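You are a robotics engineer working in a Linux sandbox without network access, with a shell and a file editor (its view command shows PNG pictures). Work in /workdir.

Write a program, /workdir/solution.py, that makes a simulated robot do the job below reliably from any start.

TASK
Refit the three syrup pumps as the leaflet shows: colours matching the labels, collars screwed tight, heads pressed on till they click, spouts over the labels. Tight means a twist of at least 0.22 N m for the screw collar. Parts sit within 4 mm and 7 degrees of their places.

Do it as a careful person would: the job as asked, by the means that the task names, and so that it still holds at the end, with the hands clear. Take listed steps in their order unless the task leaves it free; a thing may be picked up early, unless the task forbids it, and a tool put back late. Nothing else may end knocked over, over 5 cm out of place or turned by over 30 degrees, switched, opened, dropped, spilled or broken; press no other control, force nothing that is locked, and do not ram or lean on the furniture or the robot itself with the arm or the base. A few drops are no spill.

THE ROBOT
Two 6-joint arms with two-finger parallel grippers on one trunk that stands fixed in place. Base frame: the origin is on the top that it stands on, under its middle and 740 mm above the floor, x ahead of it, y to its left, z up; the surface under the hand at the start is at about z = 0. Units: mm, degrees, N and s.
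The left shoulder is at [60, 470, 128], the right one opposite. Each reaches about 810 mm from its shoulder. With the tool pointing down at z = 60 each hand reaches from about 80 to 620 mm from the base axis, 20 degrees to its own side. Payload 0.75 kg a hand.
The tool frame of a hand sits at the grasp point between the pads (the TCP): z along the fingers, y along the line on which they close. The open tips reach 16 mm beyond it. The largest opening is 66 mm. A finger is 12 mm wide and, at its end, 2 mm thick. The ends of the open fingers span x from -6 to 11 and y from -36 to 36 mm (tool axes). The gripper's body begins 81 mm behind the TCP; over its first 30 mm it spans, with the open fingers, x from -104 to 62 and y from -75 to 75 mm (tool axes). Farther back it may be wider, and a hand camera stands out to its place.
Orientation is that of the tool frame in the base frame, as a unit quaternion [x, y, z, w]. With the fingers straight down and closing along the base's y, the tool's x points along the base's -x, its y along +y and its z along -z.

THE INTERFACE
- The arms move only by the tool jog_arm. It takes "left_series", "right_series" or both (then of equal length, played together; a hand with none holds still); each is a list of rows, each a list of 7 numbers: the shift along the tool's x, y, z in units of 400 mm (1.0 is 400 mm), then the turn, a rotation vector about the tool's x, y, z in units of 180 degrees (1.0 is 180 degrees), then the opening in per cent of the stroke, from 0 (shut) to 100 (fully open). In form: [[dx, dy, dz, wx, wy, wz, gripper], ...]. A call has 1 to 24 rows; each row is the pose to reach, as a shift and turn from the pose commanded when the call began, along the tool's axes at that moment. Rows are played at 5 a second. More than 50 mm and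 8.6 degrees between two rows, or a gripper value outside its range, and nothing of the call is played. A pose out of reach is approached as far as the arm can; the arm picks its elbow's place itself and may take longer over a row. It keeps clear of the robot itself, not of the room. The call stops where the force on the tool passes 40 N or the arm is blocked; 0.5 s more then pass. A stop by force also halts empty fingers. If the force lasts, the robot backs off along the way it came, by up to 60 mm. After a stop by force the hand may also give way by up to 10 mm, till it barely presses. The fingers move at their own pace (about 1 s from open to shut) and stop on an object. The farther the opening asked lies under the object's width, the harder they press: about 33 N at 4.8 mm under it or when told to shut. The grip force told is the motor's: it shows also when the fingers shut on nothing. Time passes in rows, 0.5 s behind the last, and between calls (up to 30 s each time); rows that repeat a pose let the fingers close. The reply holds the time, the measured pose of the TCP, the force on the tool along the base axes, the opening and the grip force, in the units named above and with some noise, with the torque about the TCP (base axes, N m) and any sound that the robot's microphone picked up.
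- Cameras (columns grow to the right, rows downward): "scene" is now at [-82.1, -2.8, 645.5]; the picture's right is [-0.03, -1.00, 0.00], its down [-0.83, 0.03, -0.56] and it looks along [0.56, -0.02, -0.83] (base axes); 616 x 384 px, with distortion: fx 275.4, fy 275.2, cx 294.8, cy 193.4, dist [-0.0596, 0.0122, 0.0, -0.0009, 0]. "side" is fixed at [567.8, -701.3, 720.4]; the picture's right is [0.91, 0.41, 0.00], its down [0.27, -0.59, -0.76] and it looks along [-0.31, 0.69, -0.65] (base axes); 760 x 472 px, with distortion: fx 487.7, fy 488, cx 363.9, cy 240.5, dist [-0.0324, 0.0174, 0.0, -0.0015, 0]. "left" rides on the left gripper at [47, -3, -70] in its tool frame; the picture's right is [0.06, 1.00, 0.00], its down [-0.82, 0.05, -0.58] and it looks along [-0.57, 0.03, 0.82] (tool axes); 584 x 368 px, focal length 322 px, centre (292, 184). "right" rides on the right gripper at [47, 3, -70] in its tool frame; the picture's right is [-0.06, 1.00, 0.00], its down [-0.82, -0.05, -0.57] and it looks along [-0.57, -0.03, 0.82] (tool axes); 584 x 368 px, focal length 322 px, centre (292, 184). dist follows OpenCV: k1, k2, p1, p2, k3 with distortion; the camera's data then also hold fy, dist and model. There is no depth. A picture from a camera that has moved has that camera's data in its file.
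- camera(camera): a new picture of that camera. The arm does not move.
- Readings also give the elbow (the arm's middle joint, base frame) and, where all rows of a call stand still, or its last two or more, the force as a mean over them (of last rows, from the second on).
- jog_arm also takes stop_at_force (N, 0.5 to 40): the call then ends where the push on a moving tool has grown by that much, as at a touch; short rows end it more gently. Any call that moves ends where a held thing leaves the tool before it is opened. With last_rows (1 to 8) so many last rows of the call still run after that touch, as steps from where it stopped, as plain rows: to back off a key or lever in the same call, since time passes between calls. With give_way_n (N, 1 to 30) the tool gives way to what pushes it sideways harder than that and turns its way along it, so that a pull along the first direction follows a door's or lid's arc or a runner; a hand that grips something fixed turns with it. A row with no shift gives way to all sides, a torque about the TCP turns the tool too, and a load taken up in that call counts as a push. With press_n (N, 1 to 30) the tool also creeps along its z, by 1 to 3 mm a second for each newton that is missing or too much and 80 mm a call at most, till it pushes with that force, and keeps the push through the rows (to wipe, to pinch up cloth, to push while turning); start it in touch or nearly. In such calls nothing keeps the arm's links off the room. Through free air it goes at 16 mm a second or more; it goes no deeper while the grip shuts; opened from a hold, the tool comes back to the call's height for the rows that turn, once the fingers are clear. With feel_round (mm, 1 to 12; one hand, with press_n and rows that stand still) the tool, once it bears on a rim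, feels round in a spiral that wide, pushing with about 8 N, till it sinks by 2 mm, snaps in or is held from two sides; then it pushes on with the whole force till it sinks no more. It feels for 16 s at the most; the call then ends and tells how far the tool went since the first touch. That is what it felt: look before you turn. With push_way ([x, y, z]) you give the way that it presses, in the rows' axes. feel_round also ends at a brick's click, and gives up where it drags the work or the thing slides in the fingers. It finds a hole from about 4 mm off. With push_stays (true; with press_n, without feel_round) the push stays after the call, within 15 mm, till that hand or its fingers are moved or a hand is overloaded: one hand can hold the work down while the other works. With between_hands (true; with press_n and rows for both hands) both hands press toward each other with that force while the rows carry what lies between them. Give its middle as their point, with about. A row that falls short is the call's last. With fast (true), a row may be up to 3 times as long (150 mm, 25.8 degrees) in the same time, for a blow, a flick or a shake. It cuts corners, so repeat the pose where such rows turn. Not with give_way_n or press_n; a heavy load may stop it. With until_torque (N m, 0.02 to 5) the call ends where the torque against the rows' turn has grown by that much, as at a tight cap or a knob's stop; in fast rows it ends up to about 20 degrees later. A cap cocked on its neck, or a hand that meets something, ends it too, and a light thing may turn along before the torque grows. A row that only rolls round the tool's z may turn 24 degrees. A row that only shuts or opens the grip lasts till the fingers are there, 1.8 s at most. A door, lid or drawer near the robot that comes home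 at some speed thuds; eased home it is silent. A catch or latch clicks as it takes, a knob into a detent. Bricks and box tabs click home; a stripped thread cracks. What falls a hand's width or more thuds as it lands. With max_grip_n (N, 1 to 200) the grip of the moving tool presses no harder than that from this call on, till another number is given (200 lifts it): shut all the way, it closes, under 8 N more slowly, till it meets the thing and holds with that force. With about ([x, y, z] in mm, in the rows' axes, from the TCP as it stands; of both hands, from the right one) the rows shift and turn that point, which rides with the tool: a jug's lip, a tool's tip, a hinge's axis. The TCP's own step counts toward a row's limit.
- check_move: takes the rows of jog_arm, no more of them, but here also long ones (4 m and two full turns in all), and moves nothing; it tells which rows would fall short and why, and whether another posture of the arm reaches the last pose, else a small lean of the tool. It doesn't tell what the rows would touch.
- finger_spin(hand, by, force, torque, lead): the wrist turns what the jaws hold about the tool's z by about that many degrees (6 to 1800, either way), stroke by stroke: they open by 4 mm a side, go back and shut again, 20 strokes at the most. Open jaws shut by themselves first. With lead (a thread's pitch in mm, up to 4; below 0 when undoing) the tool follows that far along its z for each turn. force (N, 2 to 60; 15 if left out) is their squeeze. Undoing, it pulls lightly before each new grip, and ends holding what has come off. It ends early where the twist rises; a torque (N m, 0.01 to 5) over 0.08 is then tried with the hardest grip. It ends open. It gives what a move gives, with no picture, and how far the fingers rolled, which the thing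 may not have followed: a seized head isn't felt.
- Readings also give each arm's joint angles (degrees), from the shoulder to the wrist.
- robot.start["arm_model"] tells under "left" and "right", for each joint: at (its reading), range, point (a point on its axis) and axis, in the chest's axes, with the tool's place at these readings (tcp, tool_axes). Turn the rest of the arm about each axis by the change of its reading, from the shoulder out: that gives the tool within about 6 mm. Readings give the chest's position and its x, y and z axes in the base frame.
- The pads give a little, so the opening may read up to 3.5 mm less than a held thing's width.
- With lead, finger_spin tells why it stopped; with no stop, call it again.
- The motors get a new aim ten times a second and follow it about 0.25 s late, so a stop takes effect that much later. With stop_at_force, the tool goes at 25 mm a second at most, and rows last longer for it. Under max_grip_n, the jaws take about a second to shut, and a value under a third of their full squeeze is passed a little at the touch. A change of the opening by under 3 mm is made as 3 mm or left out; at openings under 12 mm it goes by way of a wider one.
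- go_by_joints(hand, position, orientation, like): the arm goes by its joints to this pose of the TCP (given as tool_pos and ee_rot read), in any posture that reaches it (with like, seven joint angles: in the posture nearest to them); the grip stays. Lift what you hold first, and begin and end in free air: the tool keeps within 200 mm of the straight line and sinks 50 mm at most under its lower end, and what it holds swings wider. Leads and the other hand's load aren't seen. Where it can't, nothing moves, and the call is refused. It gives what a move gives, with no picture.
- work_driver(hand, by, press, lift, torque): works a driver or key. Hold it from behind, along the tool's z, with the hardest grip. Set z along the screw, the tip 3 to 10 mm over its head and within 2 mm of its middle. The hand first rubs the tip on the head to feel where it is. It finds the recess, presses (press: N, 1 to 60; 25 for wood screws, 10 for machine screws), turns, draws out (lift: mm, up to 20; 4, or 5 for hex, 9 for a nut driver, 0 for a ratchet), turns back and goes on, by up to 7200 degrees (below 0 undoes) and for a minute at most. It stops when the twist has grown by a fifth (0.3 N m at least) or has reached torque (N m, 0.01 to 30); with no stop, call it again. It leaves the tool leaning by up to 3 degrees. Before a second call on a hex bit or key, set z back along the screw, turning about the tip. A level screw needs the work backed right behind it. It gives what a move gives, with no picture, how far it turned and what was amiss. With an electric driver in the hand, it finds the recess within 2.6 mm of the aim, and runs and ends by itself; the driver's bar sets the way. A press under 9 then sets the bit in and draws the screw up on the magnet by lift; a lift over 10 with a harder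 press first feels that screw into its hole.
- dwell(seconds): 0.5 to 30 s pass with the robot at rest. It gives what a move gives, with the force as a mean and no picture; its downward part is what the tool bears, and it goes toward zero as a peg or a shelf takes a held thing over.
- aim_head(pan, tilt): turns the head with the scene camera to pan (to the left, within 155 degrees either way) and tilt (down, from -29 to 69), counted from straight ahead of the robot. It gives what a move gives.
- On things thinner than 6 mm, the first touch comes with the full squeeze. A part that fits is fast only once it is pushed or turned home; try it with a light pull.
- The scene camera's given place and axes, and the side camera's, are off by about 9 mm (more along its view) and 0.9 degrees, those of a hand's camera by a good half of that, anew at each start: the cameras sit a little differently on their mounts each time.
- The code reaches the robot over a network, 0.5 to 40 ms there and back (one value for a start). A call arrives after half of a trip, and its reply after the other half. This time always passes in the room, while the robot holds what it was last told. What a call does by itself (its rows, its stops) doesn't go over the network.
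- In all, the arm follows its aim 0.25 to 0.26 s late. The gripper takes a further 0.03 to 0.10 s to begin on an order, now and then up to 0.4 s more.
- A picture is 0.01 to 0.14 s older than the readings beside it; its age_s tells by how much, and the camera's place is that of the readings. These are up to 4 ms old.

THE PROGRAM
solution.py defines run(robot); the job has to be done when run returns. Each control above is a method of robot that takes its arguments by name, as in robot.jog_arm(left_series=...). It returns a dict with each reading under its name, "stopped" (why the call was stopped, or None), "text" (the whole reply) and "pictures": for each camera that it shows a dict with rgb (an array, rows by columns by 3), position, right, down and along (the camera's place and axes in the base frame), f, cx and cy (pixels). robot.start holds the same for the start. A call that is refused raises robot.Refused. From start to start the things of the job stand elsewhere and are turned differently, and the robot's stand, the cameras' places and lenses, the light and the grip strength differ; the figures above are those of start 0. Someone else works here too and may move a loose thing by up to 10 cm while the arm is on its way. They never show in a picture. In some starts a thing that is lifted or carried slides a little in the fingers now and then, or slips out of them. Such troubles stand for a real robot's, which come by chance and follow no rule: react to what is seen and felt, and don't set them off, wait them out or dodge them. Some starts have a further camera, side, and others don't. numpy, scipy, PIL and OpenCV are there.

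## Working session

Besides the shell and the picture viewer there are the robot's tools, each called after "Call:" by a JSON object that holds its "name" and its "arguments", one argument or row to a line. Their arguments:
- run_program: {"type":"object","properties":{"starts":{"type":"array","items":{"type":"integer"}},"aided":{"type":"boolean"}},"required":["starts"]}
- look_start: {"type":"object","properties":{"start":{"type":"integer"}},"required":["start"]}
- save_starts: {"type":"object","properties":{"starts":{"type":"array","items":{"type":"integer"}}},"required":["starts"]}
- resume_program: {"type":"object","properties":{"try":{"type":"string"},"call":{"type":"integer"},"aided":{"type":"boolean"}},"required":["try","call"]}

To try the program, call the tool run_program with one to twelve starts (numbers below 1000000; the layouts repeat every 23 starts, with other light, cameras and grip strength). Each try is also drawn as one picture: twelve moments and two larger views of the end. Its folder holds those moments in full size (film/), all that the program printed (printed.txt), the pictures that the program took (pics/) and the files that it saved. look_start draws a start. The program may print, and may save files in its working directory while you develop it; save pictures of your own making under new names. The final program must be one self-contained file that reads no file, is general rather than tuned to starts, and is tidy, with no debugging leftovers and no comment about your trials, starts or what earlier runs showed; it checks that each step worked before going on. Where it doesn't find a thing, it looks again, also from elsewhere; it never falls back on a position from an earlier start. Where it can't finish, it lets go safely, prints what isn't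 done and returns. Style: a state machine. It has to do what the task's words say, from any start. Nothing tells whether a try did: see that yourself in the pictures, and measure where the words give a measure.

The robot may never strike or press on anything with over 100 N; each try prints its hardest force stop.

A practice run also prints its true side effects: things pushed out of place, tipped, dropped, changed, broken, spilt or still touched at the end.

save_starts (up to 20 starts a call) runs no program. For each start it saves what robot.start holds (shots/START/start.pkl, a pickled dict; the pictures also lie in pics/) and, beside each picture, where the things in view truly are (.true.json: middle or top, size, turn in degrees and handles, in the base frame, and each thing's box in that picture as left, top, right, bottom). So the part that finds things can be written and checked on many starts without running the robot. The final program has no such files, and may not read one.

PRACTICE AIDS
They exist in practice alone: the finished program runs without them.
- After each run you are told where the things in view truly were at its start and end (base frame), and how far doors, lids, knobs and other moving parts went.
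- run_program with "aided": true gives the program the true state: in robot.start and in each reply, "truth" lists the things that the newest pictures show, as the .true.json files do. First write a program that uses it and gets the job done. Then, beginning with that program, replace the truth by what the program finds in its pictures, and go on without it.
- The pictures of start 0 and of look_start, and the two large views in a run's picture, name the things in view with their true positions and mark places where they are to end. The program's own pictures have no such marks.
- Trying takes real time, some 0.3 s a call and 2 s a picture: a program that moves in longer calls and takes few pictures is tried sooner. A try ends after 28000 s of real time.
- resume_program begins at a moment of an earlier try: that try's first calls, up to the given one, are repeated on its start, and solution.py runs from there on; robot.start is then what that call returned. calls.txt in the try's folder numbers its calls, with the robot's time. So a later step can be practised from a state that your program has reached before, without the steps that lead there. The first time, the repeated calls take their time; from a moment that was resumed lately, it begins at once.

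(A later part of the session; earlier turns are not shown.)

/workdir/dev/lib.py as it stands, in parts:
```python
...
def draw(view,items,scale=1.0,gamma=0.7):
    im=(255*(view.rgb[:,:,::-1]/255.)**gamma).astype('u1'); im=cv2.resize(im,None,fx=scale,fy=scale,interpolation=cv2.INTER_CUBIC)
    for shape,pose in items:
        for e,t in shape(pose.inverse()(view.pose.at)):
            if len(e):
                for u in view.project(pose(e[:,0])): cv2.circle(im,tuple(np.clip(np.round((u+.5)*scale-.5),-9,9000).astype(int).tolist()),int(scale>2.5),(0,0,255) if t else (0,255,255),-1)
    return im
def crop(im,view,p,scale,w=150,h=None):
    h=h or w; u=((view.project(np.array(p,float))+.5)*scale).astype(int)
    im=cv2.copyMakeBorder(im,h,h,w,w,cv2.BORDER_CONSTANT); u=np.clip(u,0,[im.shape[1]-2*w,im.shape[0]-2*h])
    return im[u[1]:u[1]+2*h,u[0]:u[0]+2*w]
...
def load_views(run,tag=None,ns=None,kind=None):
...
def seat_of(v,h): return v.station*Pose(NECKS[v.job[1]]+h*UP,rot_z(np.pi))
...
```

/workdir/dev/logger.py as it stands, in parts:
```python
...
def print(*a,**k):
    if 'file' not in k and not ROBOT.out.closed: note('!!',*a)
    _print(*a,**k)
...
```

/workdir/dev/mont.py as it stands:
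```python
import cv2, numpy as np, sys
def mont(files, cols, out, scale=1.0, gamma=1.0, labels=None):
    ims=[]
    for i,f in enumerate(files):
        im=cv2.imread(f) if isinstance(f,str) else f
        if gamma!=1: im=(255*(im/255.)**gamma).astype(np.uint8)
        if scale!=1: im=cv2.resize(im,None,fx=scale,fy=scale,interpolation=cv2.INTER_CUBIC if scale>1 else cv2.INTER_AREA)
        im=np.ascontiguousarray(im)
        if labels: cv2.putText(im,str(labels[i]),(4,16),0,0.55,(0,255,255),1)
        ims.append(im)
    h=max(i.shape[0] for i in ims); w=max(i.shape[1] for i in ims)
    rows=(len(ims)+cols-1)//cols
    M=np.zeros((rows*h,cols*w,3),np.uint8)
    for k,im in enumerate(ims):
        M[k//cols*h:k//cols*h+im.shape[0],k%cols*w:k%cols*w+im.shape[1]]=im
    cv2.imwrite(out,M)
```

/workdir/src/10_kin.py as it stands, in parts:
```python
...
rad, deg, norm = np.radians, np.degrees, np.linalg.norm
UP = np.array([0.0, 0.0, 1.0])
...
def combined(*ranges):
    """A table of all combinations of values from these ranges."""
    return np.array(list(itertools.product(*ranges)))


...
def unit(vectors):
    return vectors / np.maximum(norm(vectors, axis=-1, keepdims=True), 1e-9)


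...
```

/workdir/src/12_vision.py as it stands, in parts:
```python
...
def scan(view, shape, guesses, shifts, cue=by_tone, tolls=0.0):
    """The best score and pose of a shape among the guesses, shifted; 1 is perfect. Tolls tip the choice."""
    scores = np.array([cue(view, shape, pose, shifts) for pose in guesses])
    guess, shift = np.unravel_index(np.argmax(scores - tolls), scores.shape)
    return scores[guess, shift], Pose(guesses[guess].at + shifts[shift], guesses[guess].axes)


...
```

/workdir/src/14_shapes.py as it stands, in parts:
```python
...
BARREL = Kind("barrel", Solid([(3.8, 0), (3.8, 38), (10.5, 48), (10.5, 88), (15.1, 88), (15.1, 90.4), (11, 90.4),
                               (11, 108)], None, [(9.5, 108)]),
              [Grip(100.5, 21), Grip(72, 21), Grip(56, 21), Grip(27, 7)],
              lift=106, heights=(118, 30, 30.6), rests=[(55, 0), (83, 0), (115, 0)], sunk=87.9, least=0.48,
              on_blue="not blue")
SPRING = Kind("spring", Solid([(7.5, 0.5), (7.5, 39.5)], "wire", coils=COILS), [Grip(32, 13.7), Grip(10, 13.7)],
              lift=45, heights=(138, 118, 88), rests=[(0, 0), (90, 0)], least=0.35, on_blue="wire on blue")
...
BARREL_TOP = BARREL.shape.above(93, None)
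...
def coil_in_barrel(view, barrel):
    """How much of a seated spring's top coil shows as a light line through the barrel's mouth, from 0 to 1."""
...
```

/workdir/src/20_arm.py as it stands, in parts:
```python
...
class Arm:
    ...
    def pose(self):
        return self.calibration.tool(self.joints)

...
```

Call:
{"name": "run_program", "arguments": {
  "starts": [78,79,80,81,82,83,84,85,86,87,88,89],
  "aided": true
}}

```text
start 78: the program ran to its end; ended at 826 s after 502 calls; force stops 0; side effects: none; picture: runs/029_start78/film.png
truly, at the start (base frame, mm): pump barrel middle [395.0, 270.0, 66.0], turned -75.0 degrees; pump spring middle [196.0, 387.0, 33.0], turned -55.0 degrees; orange plunger middle [181.0, 304.0, 31.0], turned -55.0 degrees; pump barrel middle [411.0, 212.0, 66.0], turned -75.0 degrees; pump spring middle [230.0, 338.0, 33.0], turned -55.0 degrees; green plunger middle [215.0, 255.0, 31.0], turned -55.0 degrees; pump barrel middle [427.0, 154.0, 66.0], turned -75.0 degrees; pump spring middle [264.0, 289.0, 33.0], turned -55.0 degrees; pink plunger middle [146.0, 353.0, 31.0], turned -55.0 degrees; screw collar middle [96.0, -179.0, 18.0], turned 59.0 degrees; orange pump head middle [417.0, -363.0, 12.0], turned -143.0 degrees; screw collar middle [183.0, -316.0, 18.0], turned 85.0 degrees; green pump head middle [248.0, -192.0, 12.0], turned -126.0 degrees; screw collar middle [108.0, -308.0, 18.0], turned 56.0 degrees; pink pump head middle [296.0, -259.0, 12.0], turned -81.0 degrees; drying stand middle [411.0, 212.0, 50.0], turned -75.0 degrees
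truly, at the end (base frame, mm): pump barrel middle [234.0, 89.0, 84.0], turned -111.0 degrees; pump spring middle [233.0, -91.0, 108.0], turned 35.0 degrees; orange plunger middle [234.0, 89.0, 154.0], turned 17.0 degrees; pump barrel middle [233.0, -90.0, 84.0], turned -110.0 degrees; pump spring middle [234.0, 1.0, 108.0], turned -72.0 degrees; green plunger middle [234.0, 0.0, 154.0], turned -71.0 degrees; pump barrel middle [234.0, 0.0, 84.0], turned -154.0 degrees; pump spring middle [234.0, 90.0, 108.0], turned -74.0 degrees; pink plunger middle [233.0, -91.0, 154.0], turned 67.0 degrees; screw collar middle [235.0, 90.0, 124.0], turned 26.0 degrees; orange pump head middle [216.0, 90.0, 180.0], turned -90.0 degrees; screw collar middle [234.0, 0.0, 124.0], turned 61.0 degrees; green pump head middle [216.0, 0.0, 181.0], turned -89.0 degrees; screw collar middle [234.0, -90.0, 124.0], turned -72.0 degrees; pink pump head middle [215.0, -91.0, 180.0], turned -90.0 degrees; peg board middle [204.0, 323.0, 13.0], turned -55.0 degrees
All three pumps are refitted.
calls 502 real 713 cpu 43

start 79: the program ran to its end; ended at 957 s after 545 calls; force stops 0; side effects: none; picture: runs/029_start79/film.png
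truly, at the start (base frame, mm): pump barrel middle [380.0, 344.0, 66.0], turned -72.0 degrees; pump spring middle [240.0, 357.0, 33.0], turned -113.0 degrees; orange plunger middle [161.0, 325.0, 31.0], turned -113.0 degrees; pump barrel middle [399.0, 287.0, 66.0], turned -72.0 degrees; pump spring middle [217.0, 302.0, 33.0], turned -113.0 degrees; green plunger middle [138.0, 270.0, 31.0], turned -113.0 degrees; pump barrel middle [418.0, 230.0, 66.0], turned -72.0 degrees; pump spring middle [194.0, 247.0, 33.0], turned -113.0 degrees; pink plunger middle [184.0, 380.0, 31.0], turned -113.0 degrees; screw collar middle [75.0, -205.0, 18.0], turned 85.0 degrees; orange pump head middle [418.0, -345.0, 12.0], turned -77.0 degrees; screw collar middle [167.0, -290.0, 18.0], turned 92.0 degrees; green pump head middle [292.0, -211.0, 12.0], turned -95.0 degrees; screw collar middle [78.0, -313.0, 18.0], turned 117.0 degrees; pink pump head middle [269.0, -296.0, 12.0], turned -83.0 degrees; leaflet middle [512.0, -60.0, 133.0], turned -77.0 degrees
truly, at the end (base frame, mm): pump barrel middle [235.0, 90.0, 84.0], turned -111.0 degrees; pump spring middle [235.0, -89.0, 108.0], turned -150.0 degrees; orange plunger middle [235.0, 90.0, 154.0], turned -33.0 degrees; pump barrel middle [235.0, -90.0, 84.0], turned -125.0 degrees; pump spring middle [235.0, 91.0, 108.0], turned -134.0 degrees; green plunger middle [235.0, 0.0, 154.0], turned -84.0 degrees; pump barrel middle [235.0, 1.0, 84.0], turned -89.0 degrees; pump spring middle [235.0, 1.0, 108.0], turned -158.0 degrees; pink plunger middle [235.0, -90.0, 154.0], turned 79.0 degrees; screw collar middle [235.0, 90.0, 124.0], turned 109.0 degrees; orange pump head middle [217.0, 90.0, 181.0], turned -90.0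 degrees; screw collar middle [235.0, 0.0, 124.0], turned 13.0 degrees; green pump head middle [217.0, 0.0, 181.0], turned -89.0 degrees; screw collar middle [235.0, -90.0, 124.0], turned -101.0 degrees; pink pump head middle [217.0, -90.0, 180.0], turned -90.0 degrees; drying stand middle [398.0, 291.0, 50.0], turned -71.0 degrees
carry: the left hand lost its load
All three pumps are refitted.
calls 545 real 852 cpu 73

start 80: the program ran to its end; ended at 850 s after 487 calls; force stops 0; side effects: none; picture: runs/029_start80/film.png
truly, at the start (base frame, mm): pump barrel middle [409.0, 299.0, 66.0], turned -76.0 degrees; pump spring middle [213.0, 300.0, 33.0], turned -125.0 degrees; orange plunger middle [129.0, 286.0, 31.0], turned -125.0 degrees; pump barrel middle [424.0, 240.0, 66.0], turned -76.0 degrees; pump spring middle [178.0, 251.0, 33.0], turned -125.0 degrees; green plunger middle [95.0, 236.0, 31.0], turned -125.0 degrees; pump barrel middle [438.0, 182.0, 66.0], turned -76.0 degrees; pump spring middle [144.0, 202.0, 33.0], turned -125.0 degrees; pink plunger middle [164.0, 335.0, 31.0], turned -125.0 degrees; screw collar middle [228.0, -215.0, 18.0], turned 90.0 degrees; orange pump head middle [381.0, -375.0, 12.0], turned -115.0 degrees; screw collar middle [70.0, -256.0, 18.0], turned 111.0 degrees; green pump head middle [362.0, -195.0, 12.0], turned -112.0 degrees; screw collar middle [175.0, -288.0, 18.0], turned 108.0 degrees; pink pump head middle [275.0, -301.0, 12.0], turned -51.0 degrees; syrup station middle [235.0, 0.0, 59.0], turned -90.0 degrees
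truly, at the end (base frame, mm): pump barrel middle [235.0, 90.0, 84.0], turned -137.0 degrees; pump spring middle [234.0, -90.0, 108.0], turned -110.0 degrees; orange plunger middle [235.0, 90.0, 154.0], turned 0.0 degrees; pump barrel middle [234.0, -90.0, 84.0], turned -109.0 degrees; pump spring middle [235.0, 0.0, 108.0], turned -132.0 degrees; green plunger middle [236.0, -1.0, 154.0], turned -105.0 degrees; pump barrel middle [235.0, 0.0, 84.0], turned -130.0 degrees; pump spring middle [234.0, 90.0, 108.0], turned -115.0 degrees; pink plunger middle [235.0, -91.0, 154.0], turned -27.0 degrees; screw collar middle [235.0, 90.0, 124.0], turned 27.0 degrees; orange pump head middle [217.0, 90.0, 180.0], turned -91.0 degrees; screw collar middle [235.0, -90.0, 124.0], turned -41.0 degrees; green pump head middle [217.0, -1.0, 181.0], turned -90.0 degrees; screw collar middle [235.0, 0.0, 124.0], turned 27.0 degrees; pink pump head middle [216.0, -90.0, 180.0], turned -91.0 degrees; drying stand middle [418.0, 247.0, 50.0], turned -75.0 degrees
All three pumps are refitted.
calls 487 real 719 cpu 55

start 81: the program ran to its end; ended at 788 s after 465 calls; force stops 0; side effects: none; picture: runs/029_start81/film.png
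truly, at the start (base frame, mm): pump barrel middle [455.0, 278.0, 66.0], turned -108.0 degrees; pump spring middle [189.0, 333.0, 33.0], turned -77.0 degrees; orange plunger middle [145.0, 261.0, 31.0], turned -77.0 degrees; pump barrel middle [436.0, 221.0, 66.0], turned -108.0 degrees; pump spring middle [203.0, 274.0, 33.0], turned -77.0 degrees; green plunger middle [158.0, 202.0, 31.0], turned -77.0 degrees; pump barrel middle [418.0, 164.0, 66.0], turned -108.0 degrees; pump spring middle [217.0, 216.0, 33.0], turned -77.0 degrees; pink plunger middle [131.0, 319.0, 31.0], turned -77.0 degrees; screw collar middle [124.0, -156.0, 18.0], turned 88.0 degrees; orange pump head middle [333.0, -369.0, 12.0], turned -84.0 degrees; screw collar middle [168.0, -301.0, 18.0], turned 127.0 degrees; green pump head middle [164.0, -215.0, 12.0], turned -89.0 degrees; screw collar middle [221.0, -380.0, 18.0], turned 106.0 degrees; pink pump head middle [294.0, -266.0, 12.0], turned -64.0 degrees; syrup station middle [235.0, 0.0, 59.0], turned -90.0 degrees
truly, at the end (base frame, mm): pump barrel middle [235.0, 0.0, 84.0], turned -173.0 degrees; pump spring middle [236.0, -89.0, 108.0], turned -13.0 degrees; orange plunger middle [235.0, 90.0, 154.0], turned 11.0 degrees; pump barrel middle [236.0, -90.0, 84.0], turned -151.0 degrees; pump spring middle [235.0, 0.0, 108.0], turned -106.0 degrees; green plunger middle [235.0, 0.0, 154.0], turned -81.0 degrees; pump barrel middle [235.0, 90.0, 84.0], turned -126.0 degrees; pump spring middle [234.0, 90.0, 108.0], turned -84.0 degrees; pink plunger middle [235.0, -90.0, 154.0], turned 32.0 degrees; screw collar middle [235.0, 90.0, 124.0], turned 67.0 degrees; orange pump head middle [217.0, 90.0, 180.0], turned -89.0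 degrees; screw collar middle [235.0, -90.0, 124.0], turned 40.0 degrees; green pump head middle [217.0, 0.0, 180.0], turned -90.0 degrees; screw collar middle [235.0, 0.0, 124.0], turned 57.0 degrees; pink pump head middle [217.0, -90.0, 181.0], turned -90.0 degrees; peg board middle [171.0, 270.0, 13.0], turned -77.0 degrees
All three pumps are refitted.
calls 465 real 683 cpu 42

start 82: the program ran to its end; ended at 877 s after 527 calls; force stops 0; side effects: none; picture: runs/029_start82/film.png
truly, at the start (base frame, mm): pump barrel middle [429.0, 280.0, 66.0], turned -85.0 degrees; pump spring middle [263.0, 378.0, 33.0], turned -71.0 degrees; orange plunger middle [226.0, 302.0, 31.0], turned -71.0 degrees; pump barrel middle [434.0, 220.0, 66.0], turned -85.0 degrees; pump spring middle [283.0, 322.0, 33.0], turned -71.0 degrees; green plunger middle [246.0, 245.0, 31.0], turned -71.0 degrees; pump barrel middle [440.0, 160.0, 66.0], turned -85.0 degrees; pump spring middle [303.0, 265.0, 33.0], turned -71.0 degrees; pink plunger middle [206.0, 358.0, 31.0], turned -71.0 degrees; screw collar middle [113.0, -93.0, 18.0], turned 93.0 degrees; orange pump head middle [191.0, -405.0, 12.0], turned -129.0 degrees; screw collar middle [97.0, -268.0, 18.0], turned 101.0 degrees; green pump head middle [406.0, -98.0, 12.0], turned -76.0 degrees; screw collar middle [192.0, -318.0, 18.0], turned 105.0 degrees; pink pump head middle [420.0, -169.0, 12.0], turned -98.0 degrees; syrup station middle [235.0, 0.0, 59.0], turned -90.0 degrees
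truly, at the end (base frame, mm): pump barrel middle [234.0, 90.0, 84.0], turned -135.0 degrees; pump spring middle [234.0, 0.0, 108.0], turned -81.0 degrees; orange plunger middle [234.0, 91.0, 154.0], turned -85.0 degrees; pump barrel middle [235.0, -91.0, 84.0], turned -130.0 degrees; pump spring middle [234.0, 91.0, 108.0], turned -93.0 degrees; green plunger middle [234.0, 0.0, 154.0], turned -90.0 degrees; pump barrel middle [234.0, 0.0, 84.0], turned -138.0 degrees; pump spring middle [235.0, -90.0, 108.0], turned -117.0 degrees; pink plunger middle [235.0, -91.0, 154.0], turned -71.0 degrees; screw collar middle [235.0, 90.0, 124.0], turned 71.0 degrees; orange pump head middle [216.0, 91.0, 181.0], turned -90.0 degrees; screw collar middle [235.0, 0.0, 124.0], turned -27.0 degrees; green pump head middle [216.0, 0.0, 180.0], turned -90.0 degrees; screw collar middle [235.0, -90.0, 124.0], turned 129.0 degrees; pink pump head middle [217.0, -91.0, 180.0], turned -90.0 degrees; peg board middle [251.0, 313.0, 13.0], turned -70.0 degrees
approach: the collar isn't where it was
All three pumps are refitted.
calls 527 real 738 cpu 47

start 83: the program ran to its end; ended at 882 s after 506 calls; force stops 0; side effects: none; picture: runs/029_start83/film.png
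truly, at the start (base frame, mm): pump barrel middle [446.0, 292.0, 66.0], turned -86.0 degrees; pump spring middle [118.0, 259.0, 33.0], turned -83.0 degrees; orange plunger middle [67.0, 192.0, 31.0], turned -83.0 degrees; pump barrel middle [450.0, 233.0, 66.0], turned -86.0 degrees; pump spring middle [126.0, 200.0, 33.0], turned -83.0 degrees; green plunger middle [75.0, 133.0, 31.0], turned -83.0 degrees; pump barrel middle [455.0, 173.0, 66.0], turned -86.0 degrees; pump spring middle [134.0, 140.0, 33.0], turned -83.0 degrees; pink plunger middle [59.0, 251.0, 31.0], turned -83.0 degrees; screw collar middle [182.0, -200.0, 18.0], turned 117.0 degrees; orange pump head middle [400.0, -295.0, 12.0], turned -143.0 degrees; screw collar middle [78.0, -261.0, 18.0], turned 113.0 degrees; green pump head middle [326.0, -216.0, 12.0], turned -96.0 degrees; screw collar middle [197.0, -346.0, 18.0], turned 90.0 degrees; pink pump head middle [302.0, -348.0, 12.0], turned -86.0 degrees; drying stand middle [450.0, 233.0, 50.0], turned -86.0 degrees
truly, at the end (base frame, mm): pump barrel middle [235.0, 90.0, 84.0], turned 18.0 degrees; pump spring middle [236.0, -89.0, 108.0], turned 4.0 degrees; orange plunger middle [235.0, 89.0, 154.0], turned 51.0 degrees; pump barrel middle [236.0, -90.0, 84.0], turned -117.0 degrees; pump spring middle [236.0, 89.0, 108.0], turned 82.0 degrees; green plunger middle [235.0, 0.0, 154.0], turned -58.0 degrees; pump barrel middle [235.0, 0.0, 84.0], turned -137.0 degrees; pump spring middle [236.0, 0.0, 108.0], turned -115.0 degrees; pink plunger middle [235.0, -90.0, 154.0], turned 38.0 degrees; screw collar middle [235.0, 90.0, 124.0], turned 164.0 degrees; orange pump head middle [217.0, 89.0, 181.0], turned -87.0 degrees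; screw collar middle [235.0, -90.0, 124.0], turned 177.0 degrees; green pump head middle [217.0, 0.0, 181.0], turned -90.0 degrees; screw collar middle [235.0, 0.0, 124.0], turned -75.0 degrees; pink pump head middle [217.0, -90.0, 181.0], turned -90.0 degrees; drying stand middle [448.0, 237.0, 50.0], turned -85.0 degrees
All three pumps are refitted.
calls 506 real 772 cpu 43

start 84: the program ran to its end; ended at 830 s after 505 calls; force stops 0; side effects: none; picture: runs/029_start84/film.png
truly, at the start (base frame, mm): pump barrel middle [431.0, 264.0, 66.0], turned -109.0 degrees; pump spring middle [214.0, 342.0, 33.0], turned -76.0 degrees; orange plunger middle [171.0, 269.0, 31.0], turned -76.0 degrees; pump barrel middle [412.0, 207.0, 66.0], turned -109.0 degrees; pump spring middle [229.0, 284.0, 33.0], turned -76.0 degrees; green plunger middle [186.0, 211.0, 31.0], turned -76.0 degrees; pump barrel middle [393.0, 150.0, 66.0], turned -109.0 degrees; pump spring middle [244.0, 226.0, 33.0], turned -76.0 degrees; pink plunger middle [156.0, 327.0, 31.0], turned -76.0 degrees; screw collar middle [94.0, -103.0, 18.0], turned 69.0 degrees; orange pump head middle [217.0, -324.0, 12.0], turned -122.0 degrees; screw collar middle [95.0, -221.0, 18.0], turned 103.0 degrees; green pump head middle [364.0, -232.0, 12.0], turned -117.0 degrees; screw collar middle [91.0, -293.0, 18.0], turned 115.0 degrees; pink pump head middle [311.0, -335.0, 12.0], turned -56.0 degrees; drying stand middle [412.0, 207.0, 50.0], turned -109.0 degrees
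truly, at the end (base frame, mm): pump barrel middle [235.0, -1.0, 84.0], turned -134.0 degrees; pump spring middle [236.0, -1.0, 108.0], turned -99.0 degrees; orange plunger middle [236.0, 90.0, 154.0], turned -81.0 degrees; pump barrel middle [235.0, -89.0, 84.0], turned -139.0 degrees; pump spring middle [237.0, 90.0, 108.0], turned -94.0 degrees; green plunger middle [236.0, -1.0, 154.0], turned -81.0 degrees; pump barrel middle [236.0, 90.0, 84.0], turned -136.0 degrees; pump spring middle [234.0, -89.0, 108.0], turned -91.0 degrees; pink plunger middle [235.0, -89.0, 154.0], turned 19.0 degrees; screw collar middle [235.0, 90.0, 124.0], turned 91.0 degrees; orange pump head middle [218.0, 90.0, 181.0], turned -91.0 degrees; screw collar middle [235.0, 0.0, 124.0], turned 32.0 degrees; green pump head middle [217.0, -1.0, 181.0], turned -90.0 degrees; screw collar middle [235.0, -90.0, 124.0], turned -33.0 degrees; pink pump head middle [217.0, -89.0, 181.0], turned -90.0 degrees; peg board middle [196.0, 281.0, 13.0], turned -75.0 degrees
All three pumps are refitted.
calls 505 real 739 cpu 43

start 85: the program ran to its end; ended at 853 s after 507 calls; force stops 0; side effects: none; picture: runs/029_start85/film.png
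truly, at the start (base frame, mm): pump barrel middle [450.0, 322.0, 66.0], turned -100.0 degrees; pump spring middle [305.0, 345.0, 33.0], turned -116.0 degrees; orange plunger middle [225.0, 318.0, 31.0], turned -116.0 degrees; pump barrel middle [439.0, 263.0, 66.0], turned -100.0 degrees; pump spring middle [279.0, 291.0, 33.0], turned -116.0 degrees; green plunger middle [198.0, 264.0, 31.0], turned -116.0 degrees; pump barrel middle [428.0, 204.0, 66.0], turned -100.0 degrees; pump spring middle [252.0, 238.0, 33.0], turned -116.0 degrees; pink plunger middle [252.0, 372.0, 31.0], turned -116.0 degrees; screw collar middle [107.0, -119.0, 18.0], turned 106.0 degrees; orange pump head middle [327.0, -398.0, 12.0], turned -141.0 degrees; screw collar middle [100.0, -200.0, 18.0], turned 122.0 degrees; green pump head middle [221.0, -226.0, 12.0], turned -89.0 degrees; screw collar middle [69.0, -323.0, 18.0], turned 84.0 degrees; pink pump head middle [319.0, -218.0, 12.0], turned -41.0 degrees; syrup station middle [235.0, 0.0, 59.0], turned -90.0 degrees
truly, at the end (base frame, mm): pump barrel middle [235.0, -90.0, 84.0], turned -150.0 degrees; pump spring middle [236.0, -89.0, 108.0], turned -151.0 degrees; orange plunger middle [235.0, 90.0, 154.0], turned -145.0 degrees; pump barrel middle [236.0, 1.0, 84.0], turned -102.0 degrees; pump spring middle [236.0, 2.0, 108.0], turned -140.0 degrees; green plunger middle [236.0, 0.0, 154.0], turned -122.0 degrees; pump barrel middle [235.0, 90.0, 84.0], turned -155.0 degrees; pump spring middle [235.0, 89.0, 108.0], turned -137.0 degrees; pink plunger middle [235.0, -90.0, 154.0], turned -150.0 degrees; screw collar middle [235.0, 90.0, 124.0], turned 117.0 degrees; orange pump head middle [217.0, 90.0, 180.0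], turned -90.0 degrees; screw collar middle [235.0, 0.0, 124.0], turned 102.0 degrees; green pump head middle [218.0, 0.0, 181.0], turned -90.0 degrees; screw collar middle [235.0, -90.0, 124.0], turned -165.0 degrees; pink pump head middle [217.0, -90.0, 181.0], turned -91.0 degrees; peg board middle [250.0, 306.0, 13.0], turned -116.0 degrees
All three pumps are refitted.
calls 507 real 750 cpu 58

start 86: the program ran to its end; ended at 873 s after 506 calls; force stops 0; side effects: none; picture: runs/029_start86/film.png
truly, at the start (base frame, mm): pump barrel middle [361.0, 392.0, 66.0], turned -88.0 degrees; pump spring middle [234.0, 345.0, 33.0], turned -92.0 degrees; orange plunger middle [173.0, 287.0, 31.0], turned -92.0 degrees; pump barrel middle [363.0, 332.0, 66.0], turned -88.0 degrees; pump spring middle [233.0, 285.0, 33.0], turned -92.0 degrees; green plunger middle [171.0, 227.0, 31.0], turned -92.0 degrees; pump barrel middle [364.0, 272.0, 66.0], turned -88.0 degrees; pump spring middle [231.0, 225.0, 33.0], turned -92.0 degrees; pink plunger middle [175.0, 347.0, 31.0], turned -92.0 degrees; screw collar middle [62.0, -106.0, 18.0], turned 80.0 degrees; orange pump head middle [392.0, -385.0, 12.0], turned -140.0 degrees; screw collar middle [186.0, -210.0, 18.0], turned 120.0 degrees; green pump head middle [349.0, -131.0, 12.0], turned -78.0 degrees; screw collar middle [185.0, -403.0, 18.0], turned 99.0 degrees; pink pump head middle [209.0, -298.0, 12.0], turned -81.0 degrees; syrup station middle [235.0, 0.0, 59.0], turned -90.0 degrees
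truly, at the end (base frame, mm): pump barrel middle [235.0, 0.0, 84.0], turned 77.0 degrees; pump spring middle [236.0, 0.0, 108.0], turned 80.0 degrees; orange plunger middle [235.0, 90.0, 154.0], turned -13.0 degrees; pump barrel middle [235.0, -89.0, 84.0], turned -144.0 degrees; pump spring middle [235.0, -88.0, 108.0], turned -92.0 degrees; green plunger middle [235.0, 0.0, 154.0], turned 88.0 degrees; pump barrel middle [235.0, 89.0, 84.0], turned -110.0 degrees; pump spring middle [235.0, 89.0, 108.0], turned -97.0 degrees; pink plunger middle [235.0, -89.0, 154.0], turned 1.0 degrees; screw collar middle [235.0, 90.0, 124.0], turned 99.0 degrees; orange pump head middle [216.0, 89.0, 181.0], turned -90.0 degrees; screw collar middle [235.0, 0.0, 124.0], turned 85.0 degrees; green pump head middle [217.0, 0.0, 181.0], turned -90.0 degrees; screw collar middle [235.0, -90.0, 124.0], turned -25.0 degrees; pink pump head middle [217.0, -89.0, 180.0], turned -90.0 degrees; drying stand middle [362.0, 334.0, 50.0], turned -88.0 degrees
approach: the green head needs another grasp
All three pumps are refitted.
calls 506 real 758 cpu 55

start 87: the program ran to its end; ended at 803 s after 471 calls; force stops 0; side effects: none; picture: runs/029_start87/film.png
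truly, at the start (base frame, mm): pump barrel middle [467.0, 272.0, 66.0], turned -95.0 degrees; pump spring middle [329.0, 316.0, 33.0], turned -116.0 degrees; orange plunger middle [248.0, 289.0, 31.0], turned -116.0 degrees; pump barrel middle [462.0, 212.0, 66.0], turned -95.0 degrees; pump spring middle [302.0, 262.0, 33.0], turned -116.0 degrees; green plunger middle [222.0, 235.0, 31.0], turned -116.0 degrees; pump barrel middle [456.0, 153.0, 66.0], turned -95.0 degrees; pump spring middle [275.0, 208.0, 33.0], turned -116.0 degrees; pink plunger middle [275.0, 342.0, 31.0], turned -116.0 degrees; screw collar middle [121.0, -201.0, 18.0], turned 79.0 degrees; orange pump head middle [334.0, -398.0, 12.0], turned -107.0 degrees; screw collar middle [118.0, -314.0, 18.0], turned 111.0 degrees; green pump head middle [400.0, -102.0, 12.0], turned -85.0 degrees; screw collar middle [218.0, -384.0, 18.0], turned 115.0 degrees; pink pump head middle [309.0, -297.0, 12.0], turned -44.0 degrees; syrup station middle [235.0, 0.0, 59.0], turned -90.0 degrees
truly, at the end (base frame, mm): pump barrel middle [235.0, 90.0, 84.0], turned -82.0 degrees; pump spring middle [235.0, -90.0, 108.0], turned -178.0 degrees; orange plunger middle [235.0, 90.0, 154.0], turned -142.0 degrees; pump barrel middle [234.0, -90.0, 84.0], turned -131.0 degrees; pump spring middle [235.0, 89.0, 108.0], turned -147.0 degrees; green plunger middle [235.0, 0.0, 154.0], turned -130.0 degrees; pump barrel middle [234.0, 0.0, 84.0], turned -148.0 degrees; pump spring middle [235.0, -1.0, 108.0], turned -133.0 degrees; pink plunger middle [234.0, -90.0, 154.0], turned -150.0 degrees; screw collar middle [235.0, 90.0, 124.0], turned 73.0 degrees; orange pump head middle [217.0, 91.0, 180.0],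 turned -90.0 degrees; screw collar middle [235.0, -90.0, 124.0], turned -18.0 degrees; green pump head middle [216.0, 0.0, 180.0], turned -90.0 degrees; screw collar middle [235.0, 0.0, 124.0], turned 116.0 degrees; pink pump head middle [216.0, -90.0, 181.0], turned -90.0 degrees; peg board middle [274.0, 277.0, 13.0], turned -117.0 degrees
All three pumps are refitted.
calls 471 real 688 cpu 44

start 88: the program ran to its end; ended at 808 s after 486 calls; force stops 0; side effects: none; picture: runs/029_start88/film.png
truly, at the start (base frame, mm): pump barrel middle [449.0, 297.0, 66.0], turned -126.0 degrees; pump spring middle [246.0, 358.0, 33.0], turned -82.0 degrees; orange plunger middle [194.0, 290.0, 31.0], turned -82.0 degrees; pump barrel middle [414.0, 249.0, 66.0], turned -126.0 degrees; pump spring middle [254.0, 298.0, 33.0], turned -82.0 degrees; green plunger middle [202.0, 231.0, 31.0], turned -82.0 degrees; pump barrel middle [378.0, 201.0, 66.0], turned -126.0 degrees; pump spring middle [262.0, 239.0, 33.0], turned -82.0 degrees; pink plunger middle [186.0, 350.0, 31.0], turned -82.0 degrees; screw collar middle [223.0, -216.0, 18.0], turned 105.0 degrees; orange pump head middle [425.0, -274.0, 12.0], turned -142.0 degrees; screw collar middle [117.0, -230.0, 18.0], turned 69.0 degrees; green pump head middle [413.0, -174.0, 12.0], turned -74.0 degrees; screw collar middle [115.0, -312.0, 18.0], turned 52.0 degrees; pink pump head middle [307.0, -325.0, 12.0], turned -37.0 degrees; syrup station middle [235.0, 0.0, 59.0], turned -90.0 degrees
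truly, at the end (base frame, mm): pump barrel middle [235.0, 0.0, 84.0], turned 179.0 degrees; pump spring middle [236.0, 91.0, 108.0], turned -117.0 degrees; orange plunger middle [236.0, 90.0, 154.0], turned -91.0 degrees; pump barrel middle [235.0, -90.0, 84.0], turned -170.0 degrees; pump spring middle [235.0, 0.0, 108.0], turned -108.0 degrees; green plunger middle [235.0, 0.0, 154.0], turned -100.0 degrees; pump barrel middle [235.0, 91.0, 84.0], turned -151.0 degrees; pump spring middle [235.0, -90.0, 108.0], turned -110.0 degrees; pink plunger middle [235.0, -90.0, 154.0], turned 128.0 degrees; screw collar middle [235.0, 90.0, 124.0], turned 87.0 degrees; orange pump head middle [217.0, 91.0, 180.0], turned -90.0 degrees; screw collar middle [235.0, 0.0, 124.0], turned 19.0 degrees; green pump head middle [217.0, 0.0, 180.0], turned -90.0 degrees; screw collar middle [235.0, -90.0, 124.0], turned -76.0 degrees; pink pump head middle [217.0, -90.0, 180.0], turned -91.0 degrees; peg board middle [223.0, 296.0, 13.0], turned -83.0 degrees
All three pumps are refitted.
calls 486 real 686 cpu 42

start 89: the program ran to its end; ended at 864 s after 522 calls; force stops 0; side effects: none; picture: runs/029_start89/film.png
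truly, at the start (base frame, mm): pump barrel middle [359.0, 291.0, 66.0], turned -67.0 degrees; pump spring middle [60.0, 263.0, 33.0], turned -84.0 degrees; orange plunger middle [7.0, 197.0, 31.0], turned -84.0 degrees; pump barrel middle [383.0, 236.0, 66.0], turned -67.0 degrees; pump spring middle [67.0, 204.0, 33.0], turned -84.0 degrees; green plunger middle [14.0, 137.0, 31.0], turned -84.0 degrees; pump barrel middle [407.0, 181.0, 66.0], turned -67.0 degrees; pump spring middle [74.0, 144.0, 33.0], turned -84.0 degrees; pink plunger middle [1.0, 257.0, 31.0], turned -84.0 degrees; screw collar middle [80.0, -196.0, 18.0], turned 89.0 degrees; orange pump head middle [332.0, -293.0, 12.0], turned -139.0 degrees; screw collar middle [145.0, -204.0, 18.0], turned 70.0 degrees; green pump head middle [308.0, -178.0, 12.0], turned -116.0 degrees; screw collar middle [170.0, -351.0, 18.0], turned 104.0 degrees; pink pump head middle [143.0, -135.0, 12.0], turned -73.0 degrees; drying stand middle [383.0, 236.0, 50.0], turned -67.0 degrees
truly, at the end (base frame, mm): pump barrel middle [185.0, 139.0, 84.0], turned -85.0 degrees; pump spring middle [184.0, -39.0, 108.0], turned 171.0 degrees; orange plunger middle [185.0, 139.0, 154.0], turned -54.0 degrees; pump barrel middle [185.0, -39.0, 84.0], turned -128.0 degrees; pump spring middle [185.0, 139.0, 108.0], turned -73.0 degrees; green plunger middle [185.0, 50.0, 154.0], turned -73.0 degrees; pump barrel middle [185.0, 50.0, 84.0], turned -109.0 degrees; pump spring middle [185.0, 50.0, 108.0], turned -68.0 degrees; pink plunger middle [185.0, -40.0, 154.0], turned -159.0 degrees; screw collar middle [185.0, 140.0, 124.0], turned 59.0 degrees; orange pump head middle [167.0, 139.0, 181.0], turned -90.0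 degrees; screw collar middle [185.0, 50.0, 124.0], turned 70.0 degrees; green pump head middle [167.0, 50.0, 181.0], turned -87.0 degrees; screw collar middle [185.0, -40.0, 124.0], turned -103.0 degrees; pink pump head middle [167.0, -39.0, 180.0], turned -91.0 degrees; drying stand middle [381.0, 238.0, 50.0], turned -66.0 degrees
All three pumps are refitted.
calls 522 real 752 cpu 47
```

```bash
cd /workdir && cat > dev/w3.py <<'E'
import glob,re,sys,collections,numpy as np
D=collections.defaultdict(list)
for f in sorted(sum([glob.glob(f'/workdir/runs/{r}_*/notes.txt') for r in sys.argv[1:]],[])):
    run=f.split('/')[-2]; job='';state=''
    for l in open(f):
        w=l.split()
        if len(w)<2: continue
        if w[1]=='==':
            state=w[2]
            if state=='choose' and len(w)>3: job=w[-2]
            continue
        add=lambda k,v:D[k].append((float(v),run[2:].replace('_start','/')+':'+w[0]))
        if w[1]=='sighted': add(('sighted score',job),w[2]); add(('sighted qual',job),w[3])
        if w[1]=='second': add(('second',job),w[2])
        if w[1]=='held': add(('held',job),w[2])
        if w[1]=='coils': add(('coils',job),w[2])
        if w[1]=='on': add(('on pump',job),w[3])
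        if w[1]=='head': add(('head',job),w[2])
        if w[1]=='spout' and state=='check': add(('spout',job),w[2])
        if w[1]=='mouth' and w[2]=='seen' and job=='barrel': add(('mouth',job),w[3])
        if w[1]=='guide': add(('guide',job),w[2])
        if w[1]=='station': add(('station q',state),w[3])
        if w[1]=='holder': add(('holder',state),w[4])
        if w[1]=='calibrated': add(('cal n',''),w[3]); add(('cal fingers',''),w[4])
        if w[1]=='anchored': add(('anchor',''),w[-1])
        if w[1]=='sits' and job=='collar':
            z=float(re.findall(r'-?\d+\.\d*',l.split('[')[1])[2]); add(('collar -z after' if last=='creep' else 'collar z before',''),-z if last=='creep' else z)
        if w[1] in('creep','in'): last=w[1]
for k in sorted(D):
    v=sorted(D[k]); a=np.array([x for x,_ in v])
    print(k,len(a),'med %.2f 5%% %.2f'%(np.median(a),np.quantile(a,.05)),' '.join('%.2f(%s)'%x for x in v[:4]))
E
python3 dev/w3.py 028 029
```

```text
('anchor', '') 24 med 0.90 5% 0.85 0.84(8/64:65) 0.85(8/77:64) 0.87(8/74:63) 0.87(9/78:65)
('cal fingers', '') 48 med 1.00 5% 1.00 1.00(8/60:31) 1.00(8/60:61) 1.00(8/64:32) 1.00(8/64:62)
('cal n', '') 48 med 14.00 5% 14.00 14.00(8/60:31) 14.00(8/60:61) 14.00(8/64:32) 14.00(8/64:62)
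('coils', 'spring') 101 med 0.75 5% 0.48 0.35(8/65:186) 0.39(8/76:191) 0.40(8/64:186) 0.43(9/85:153)
('collar -z after', '') 76 med -1.20 5% -3.47 -6.80(8/77:509) -6.10(8/69:305) -4.70(8/77:512) -4.00(9/88:364)
('collar z before', '') 72 med 10.30 5% 8.20 -0.90(8/77:447) 8.20(8/60:350) 8.20(8/64:386) 8.20(8/77:377)
('guide', 'barrel') 73 med 0.88 5% 0.79 0.75(9/86:100) 0.77(8/73:130) 0.77(8/74:97) 0.77(9/85:99)
('guide', 'collar') 74 med 0.69 5% 0.55 0.49(9/79:364) 0.49(9/80:380) 0.54(8/60:342) 0.54(8/73:341)
('guide', 'head') 77 med 0.74 5% 0.61 0.58(9/87:434) 0.59(9/82:490) 0.60(8/64:501) 0.60(9/87:455)
('guide', 'plunger') 83 med 0.81 5% 0.65 0.40(8/74:226) 0.53(9/80:229) 0.58(8/70:219) 0.63(9/83:194)
('guide', 'spring') 75 med 0.73 5% 0.47 0.34(8/74:156) 0.41(9/85:164) 0.45(8/77:161) 0.47(9/84:157)
('head', 'head') 73 med 0.65 5% 0.55 0.53(8/76:525) 0.53(9/84:460) 0.54(9/80:484) 0.55(8/65:479)
('held', 'barrel') 73 med 0.60 5% 0.51 0.44(8/60:79) 0.49(8/60:99) 0.50(8/77:99) 0.51(8/60:118)
('held', 'collar') 76 med 0.49 5% 0.37 0.29(8/64:286) 0.29(8/64:298) 0.29(8/64:301) 0.30(8/64:292)
('held', 'head') 82 med 0.65 5% 0.51 0.20(8/72:493) 0.43(9/82:460) 0.48(8/65:466) 0.48(8/72:506)
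('held', 'plunger') 85 med 0.62 5% 0.49 0.40(8/60:230) 0.44(8/60:207) 0.45(9/84:211) 0.46(8/74:226)
('held', 'spring') 75 med 0.73 5% 0.39 0.31(9/79:144) 0.36(8/70:159) 0.38(9/81:141) 0.39(9/79:168)
('holder', 'approach') 210 med 0.85 5% 0.59 0.40(8/70:90) 0.45(9/81:167) 0.56(8/71:88) 0.56(8/73:203)
('holder', 'pick') 74 med 0.75 5% 0.51 0.43(8/73:113) 0.43(9/89:96) 0.47(8/73:99) 0.48(9/80:97)
('mouth', 'barrel') 72 med 0.66 5% 0.55 0.53(8/74:126) 0.53(8/76:107) 0.53(9/80:107) 0.55(8/74:104)
('on pump', 'collar') 149 med 0.53 5% 0.37 0.22(8/60:402) 0.28(8/77:447) 0.29(8/73:386) 0.29(8/76:354)
('on pump', 'plunger') 74 med 0.71 5% 0.53 0.38(8/60:215) 0.39(8/60:213) 0.52(8/60:238) 0.52(9/78:235)
('second', 'barrel') 74 med 0.73 5% 0.64 0.58(9/89:91) 0.61(9/78:72) 0.62(9/85:91) 0.63(9/88:93)
('second', 'collar') 74 med 0.67 5% 0.53 0.49(9/89:385) 0.51(9/85:398) 0.52(8/60:264) 0.52(9/79:305)
('second', 'head') 80 med 0.76 5% 0.65 0.50(8/72:487) 0.55(9/78:440) 0.59(9/78:462) 0.64(9/88:426)
('second', 'plunger') 79 med 0.88 5% 0.58 0.50(9/79:212) 0.50(9/80:206) 0.53(8/74:205) 0.53(9/86:205)
('second', 'spring') 72 med 0.76 5% 0.64 0.61(8/77:156) 0.61(9/80:137) 0.62(8/60:161) 0.64(8/74:169)
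('sighted qual', 'barrel') 74 med 0.73 5% 0.52 0.42(8/60:69) 0.47(9/89:89) 0.48(8/74:87) 0.51(9/78:70)
('sighted qual', 'collar') 77 med 0.71 5% 0.57 0.01(9/82:310) 0.03(8/65:250) 0.04(8/77:358) 0.55(9/89:383)
('sighted qual', 'head') 82 med 0.76 5% 0.67 0.64(8/76:485) 0.65(9/80:445) 0.67(8/74:481) 0.67(9/82:436)
('sighted qual', 'plunger') 79 med 0.83 5% 0.60 0.44(9/80:204) 0.52(9/79:210) 0.56(8/74:203) 0.59(8/60:200)
('sighted qual', 'spring') 72 med 0.77 5% 0.63 0.55(8/73:203) 0.57(8/77:154) 0.58(8/60:159) 0.61(9/78:154)
('sighted score', 'barrel') 74 med 0.75 5% 0.62 0.58(8/77:69) 0.60(8/60:89) 0.60(9/79:92) 0.61(9/85:69)
('sighted score', 'collar') 77 med 0.65 5% 0.50 0.08(8/65:250) 0.09(8/77:358) 0.12(9/82:310) 0.44(9/84:238)
('sighted score', 'head') 82 med 0.82 5% 0.76 0.53(8/72:496) 0.67(8/77:610) 0.70(8/72:485) 0.73(8/70:456)
('sighted score', 'plunger') 79 med 0.83 5% 0.66 0.52(9/79:263) 0.63(9/86:203) 0.65(9/80:204) 0.66(9/79:210)
('sighted score', 'spring') 72 med 0.66 5% 0.51 0.46(9/85:139) 0.49(8/60:142) 0.49(9/78:136) 0.51(9/84:133)
('spout', 'head') 73 med 0.82 5% 0.66 0.56(9/83:483) 0.57(8/76:504) 0.63(8/70:476) 0.63(9/80:463)
('station q', 'carry') 382 med 0.91 5% 0.79 0.69(9/84:119) 0.71(8/60:269) 0.73(9/78:120) 0.73(9/78:202)
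('station q', 'check') 469 med 0.88 5% 0.73 0.00(8/76:483) 0.45(8/74:456) 0.51(9/87:425) 0.52(8/73:465)
('station q', 'screw') 74 med 0.83 5% 0.76 0.71(8/74:268) 0.73(9/85:290) 0.73(9/85:345) 0.75(8/60:355)
```

```bash
cd /workdir/dev && ./nt 028_start60 205 220; ./nt 028_start64 280 305; cat > w1.py <<'E'
from lib import *
ims=[]
for run,ns in (('028_start60',(213,215,217,218,219,402)),('028_start64',(286,298,186)),('028_start65',(186,))):
    for v in load_views(run,ns=ns):
        k=v.kind; pose=v.tool*v.held if v.held else seat_of(v,k.seat)
        im=draw(v,[],2.0,0.55); im=crop(im,v,pose(k.shape.height*0.7*UP),2.0,190).copy()
        cv2.putText(im,f'{run} {v.n}',(5,20),0,.6,(0,255,0)); ims.append(im)
mont(ims,4,'m1.png')
E
python3 w1.py
```

```text
207 held 0.44 [-0.3  0.   0.3] [-0.1  0.  -0. ]
207 station 81 0.79 [-0.8  0.  -0.6  0.   0.  -0.6]
207 guide 0.75 135 0.73 [-0.9 -0.5  0.6]
209 mouth [-0.6 -0.1  8.3] [-0.9 -0.5  0. ]
210 in -2 [0.7 2.9 3.8] [-0.4  0.4 -0.1] STOP
213 station 150 0.90 [1.  0.3 0.3 0.  0.  0.5]
213 mouth seen 0.45 15.69
213 on pump 0.39
215 station 172 0.88 [ 0.  -0.4 -0.   0.   0.   0.1]
215 mouth seen 0.44 17.18
215 on pump 0.38
219 station 65 0.88 [-0.5  1.1 -0.1  0.   0.  -0.1]
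219 mouth seen 0.60 34.59
219 on pump 0.79
219 sits [0.  1.  0.5 0.  0.  0. ]
219 plan green plunger green [ 69.4 130.1   5. ] 0.08 left [ 0.  0. 43.] [ 0.1 -0.  -1. ] None
282 == pick
283 gripped 26.40 [ 0.8 -0.4  0.5]
286 held 0.29 [-2.1  0.9 -2.6] [-0.1  2.   1.1]
286 station 103 0.90 [-0.1  0.4 -0.8  0.   0.  -0.1]
286 guide 0.70 138 0.75 [ 0.1  0.3 -0. ]
288 mouth [0.5 0.  7.1] [ 0.1  0.3 -0. ]
289 in -2 [ 2.9 -3.6 51.2] [0.5 1.7 2.5] STOP
292 held 0.30 [-7.7 -0.6 -3.8] [-0.3 -5.4 -0.4]
292 station 107 0.89 [-0.  -0.   0.1  0.   0.   0. ]
292 guide 0.73 147 0.80 [0.1 0.3 0. ]
294 mouth [0.7 0.4 7.6] [0.1 0.3 0. ]
295 in -2 [ 0.9 -4.1 40.2] [-0.3  1.1  2.1] STOP
298 held 0.29 [-0.1 -0.   0.6] [0.2 0.4 0.7]
298 !! carry: the collar has been pushed askew in the fingers
298 == recover
299 == set_down
301 held 0.29 [ 0.2 -0.3 -0.4] [ 0.2  0.2 -0.1]
```

View /workdir/dev/m1.png

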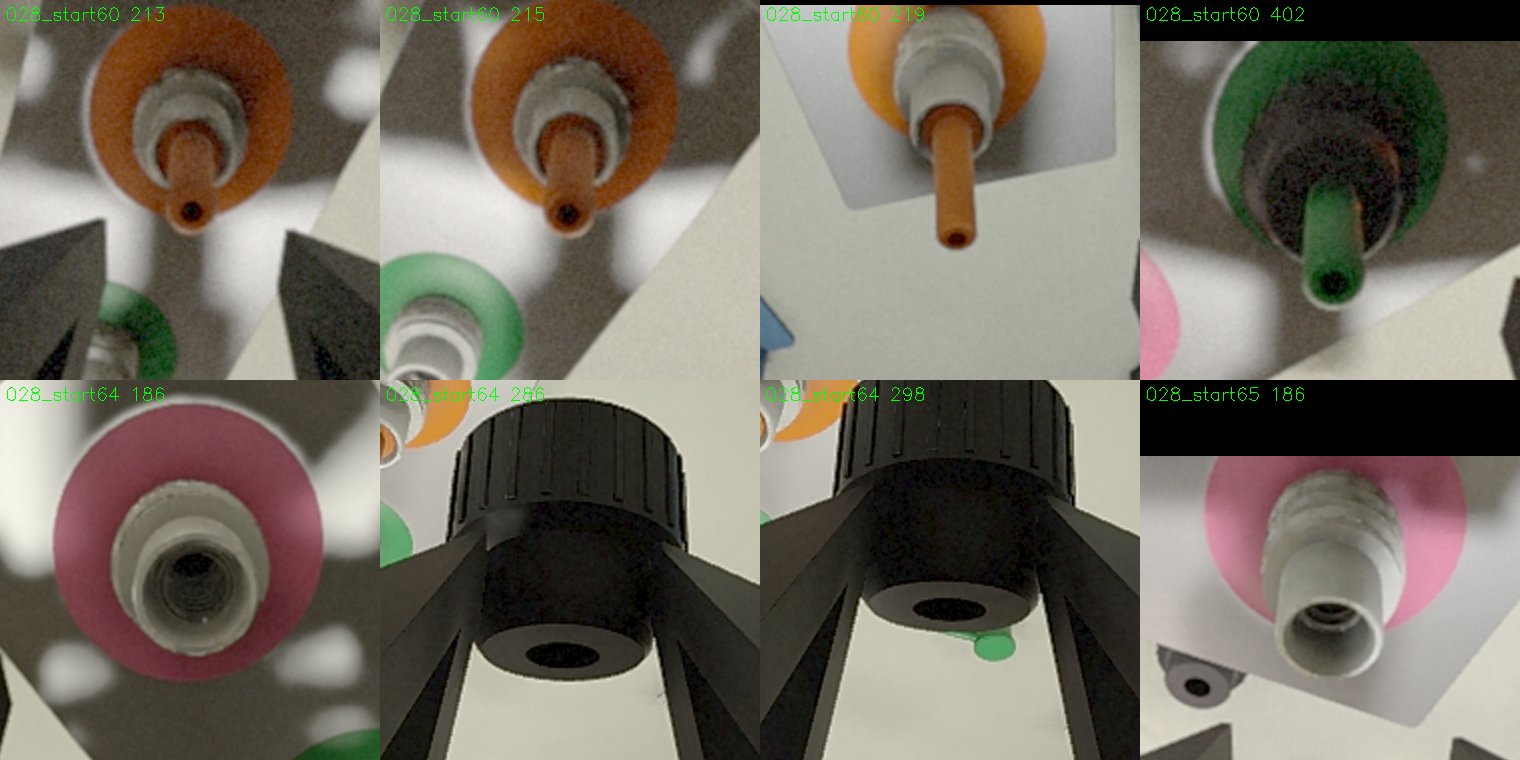

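```bash
cd /workdir && cat > dev/w4.py <<'E'
import glob,re,sys,collections,numpy as np
D=collections.defaultdict(collections.Counter); long=[]
for f in sorted(sum([glob.glob(f'/workdir/runs/{r}_*/notes.txt') for r in sys.argv[1:]],[])):
    run=f.split('/')[-2]; job='';cur=None
    for l in open(f):
        w=l.split()
        if len(w)<2: continue
        if w[1]=='==':
            if cur is not None:
                D[job][sum(c.startswith('st') for c in cur)]+=1
                if sum(c.startswith('st') for c in cur)>2: long.append((run,w[0],job,[c for c in cur if c!='st']))
            cur=[] if w[2]=='check' else None
            if w[2]=='choose' and len(w)>3: job=w[-2]
        elif cur is not None:
            cur.append('st' if w[1]=='station' else ' '.join(w[1:4]) if w[1]!='mouth' else 'm'+w[3]+'@'+w[4])
for k in D: print(k,sorted(D[k].items()))
for l in long: print(l)
E
python3 dev/w4.py 024 025 027 028 029 | cut -c1-260
```

```text
barrel [(1, 179), (2, 1)]
spring [(1, 121), (2, 52), (3, 5)]
plunger [(1, 176), (3, 1)]
collar [(1, 359), (2, 2), (4, 1)]
head [(1, 172)]
('024_start38', '202', 'spring', ['m0.71@33.86', 'coils 0.95', 'm0.71@14.03', 'coils 0.45', 'm0.66@18.92', 'coils 0.69', 'sits [0. 0.'])
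('025_start43', '195', 'spring', ['m0.60@34.97', 'coils 1.00', 'm0.63@13.83', 'coils 0.35', 'm0.69@19.81', 'coils 0.58', 'sits [0. 0.'])
('025_start48', '281', 'collar', ['m0.15@39.68', 'on pump 0.24', 'm0.11@42.22', 'on pump 0.24', 'm0.09@43.64', 'on pump 0.25', 'm0.06@43.42', 'on pump 0.33', 'sits [-1. 1.'])
('028_start60', '219', 'plunger', ['m0.45@15.69', 'on pump 0.39', 'm0.44@17.18', 'on pump 0.38', 'm0.60@34.59', 'on pump 0.79', 'sits [0. 1.'])
('028_start64', '189', 'spring', ['m0.77@37.24', 'coils 0.50', 'm0.60@13.45', 'coils 0.40', 'm0.66@18.94', 'coils 0.65', 'sits [0. 0.'])
('028_start76', '194', 'spring', ['m0.70@39.06', 'coils 0.95', 'm0.67@13.34', 'coils 0.39', 'm0.71@19.45', 'coils 0.69', 'sits [0. 0.'])
('029_start85', '194', 'spring', ['m0.63@37.99', 'coils 1.00', 'm0.66@13.79', 'coils 0.43', 'm0.82@19.18', 'coils 1.00', 'sits [0. 0.'])
```

```bash
cd /workdir/dev && cat > w5.py <<'E'
from lib import *
import lib
lib.note=lambda *a:None
rows=[]
for F in sorted(glob.glob('/workdir/runs/02[789]_*')):
    run=os.path.basename(F)
    for v in load_views(run,tag='check',kind='barrel')+load_views(run,tag='check',kind='spring'):
        shifts = combined((-1, 0, 1), (-1, 0, 1), np.arange(-3, 6, 0.7))
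        mouth, barrel = scan(v, BARREL_TOP, [seat_of(v,BARREL.seat)], shifts, by_grain)
        slant = deg(np.arccos(unit(v.pose.at - barrel(BARREL.shape.height * UP))[2]))
        rows.append((v.kind is SPRING,slant,coil_in_barrel(v,barrel),norm(v.pose.at-barrel(108*UP)),run,v.n))
pickle.dump(rows,open('coil2.pkl','wb'))
for lo,hi in((0,16),(16,20),(20,24),(24,28),(28,33),(33,38),(38,45),(45,60)):
    for p in(0,1):
        a=np.array([r[2] for r in rows if r[0]==p and lo<=r[1]<hi])
        if len(a): print(lo,hi,'spring' if p else 'empty ',len(a),np.quantile(a,[0,.1,.5,.9,1]))
E
python3 w5.py
```

```text
0 16 spring 23 [0.39 0.43 0.66 0.78 0.88]
16 20 empty  5 [0.31 0.32 0.41 0.51 0.52]
16 20 spring 63 [0.43 0.6  0.73 0.87 1.  ]
20 24 empty  25 [0.15 0.23 0.37 0.45 0.5 ]
20 24 spring 22 [0.58 0.69 0.76 0.86 0.93]
24 28 empty  13 [0.14 0.22 0.35 0.58 0.62]
24 28 spring 2 [0.61 0.64 0.79 0.93 0.96]
28 33 empty  22 [0.15 0.25 0.43 0.52 0.57]
28 33 spring 2 [0.93 0.93 0.94 0.95 0.95]
33 38 empty  7 [0.2  0.23 0.5  0.58 0.6 ]
33 38 spring 21 [0.35 0.74 0.9  1.   1.  ]
38 45 empty  3 [0.23 0.26 0.4  0.44 0.45]
38 45 spring 11 [0.3  0.39 0.71 1.   1.  ]
45 60 empty  33 [0.   0.   0.1  0.25 0.4 ]
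```

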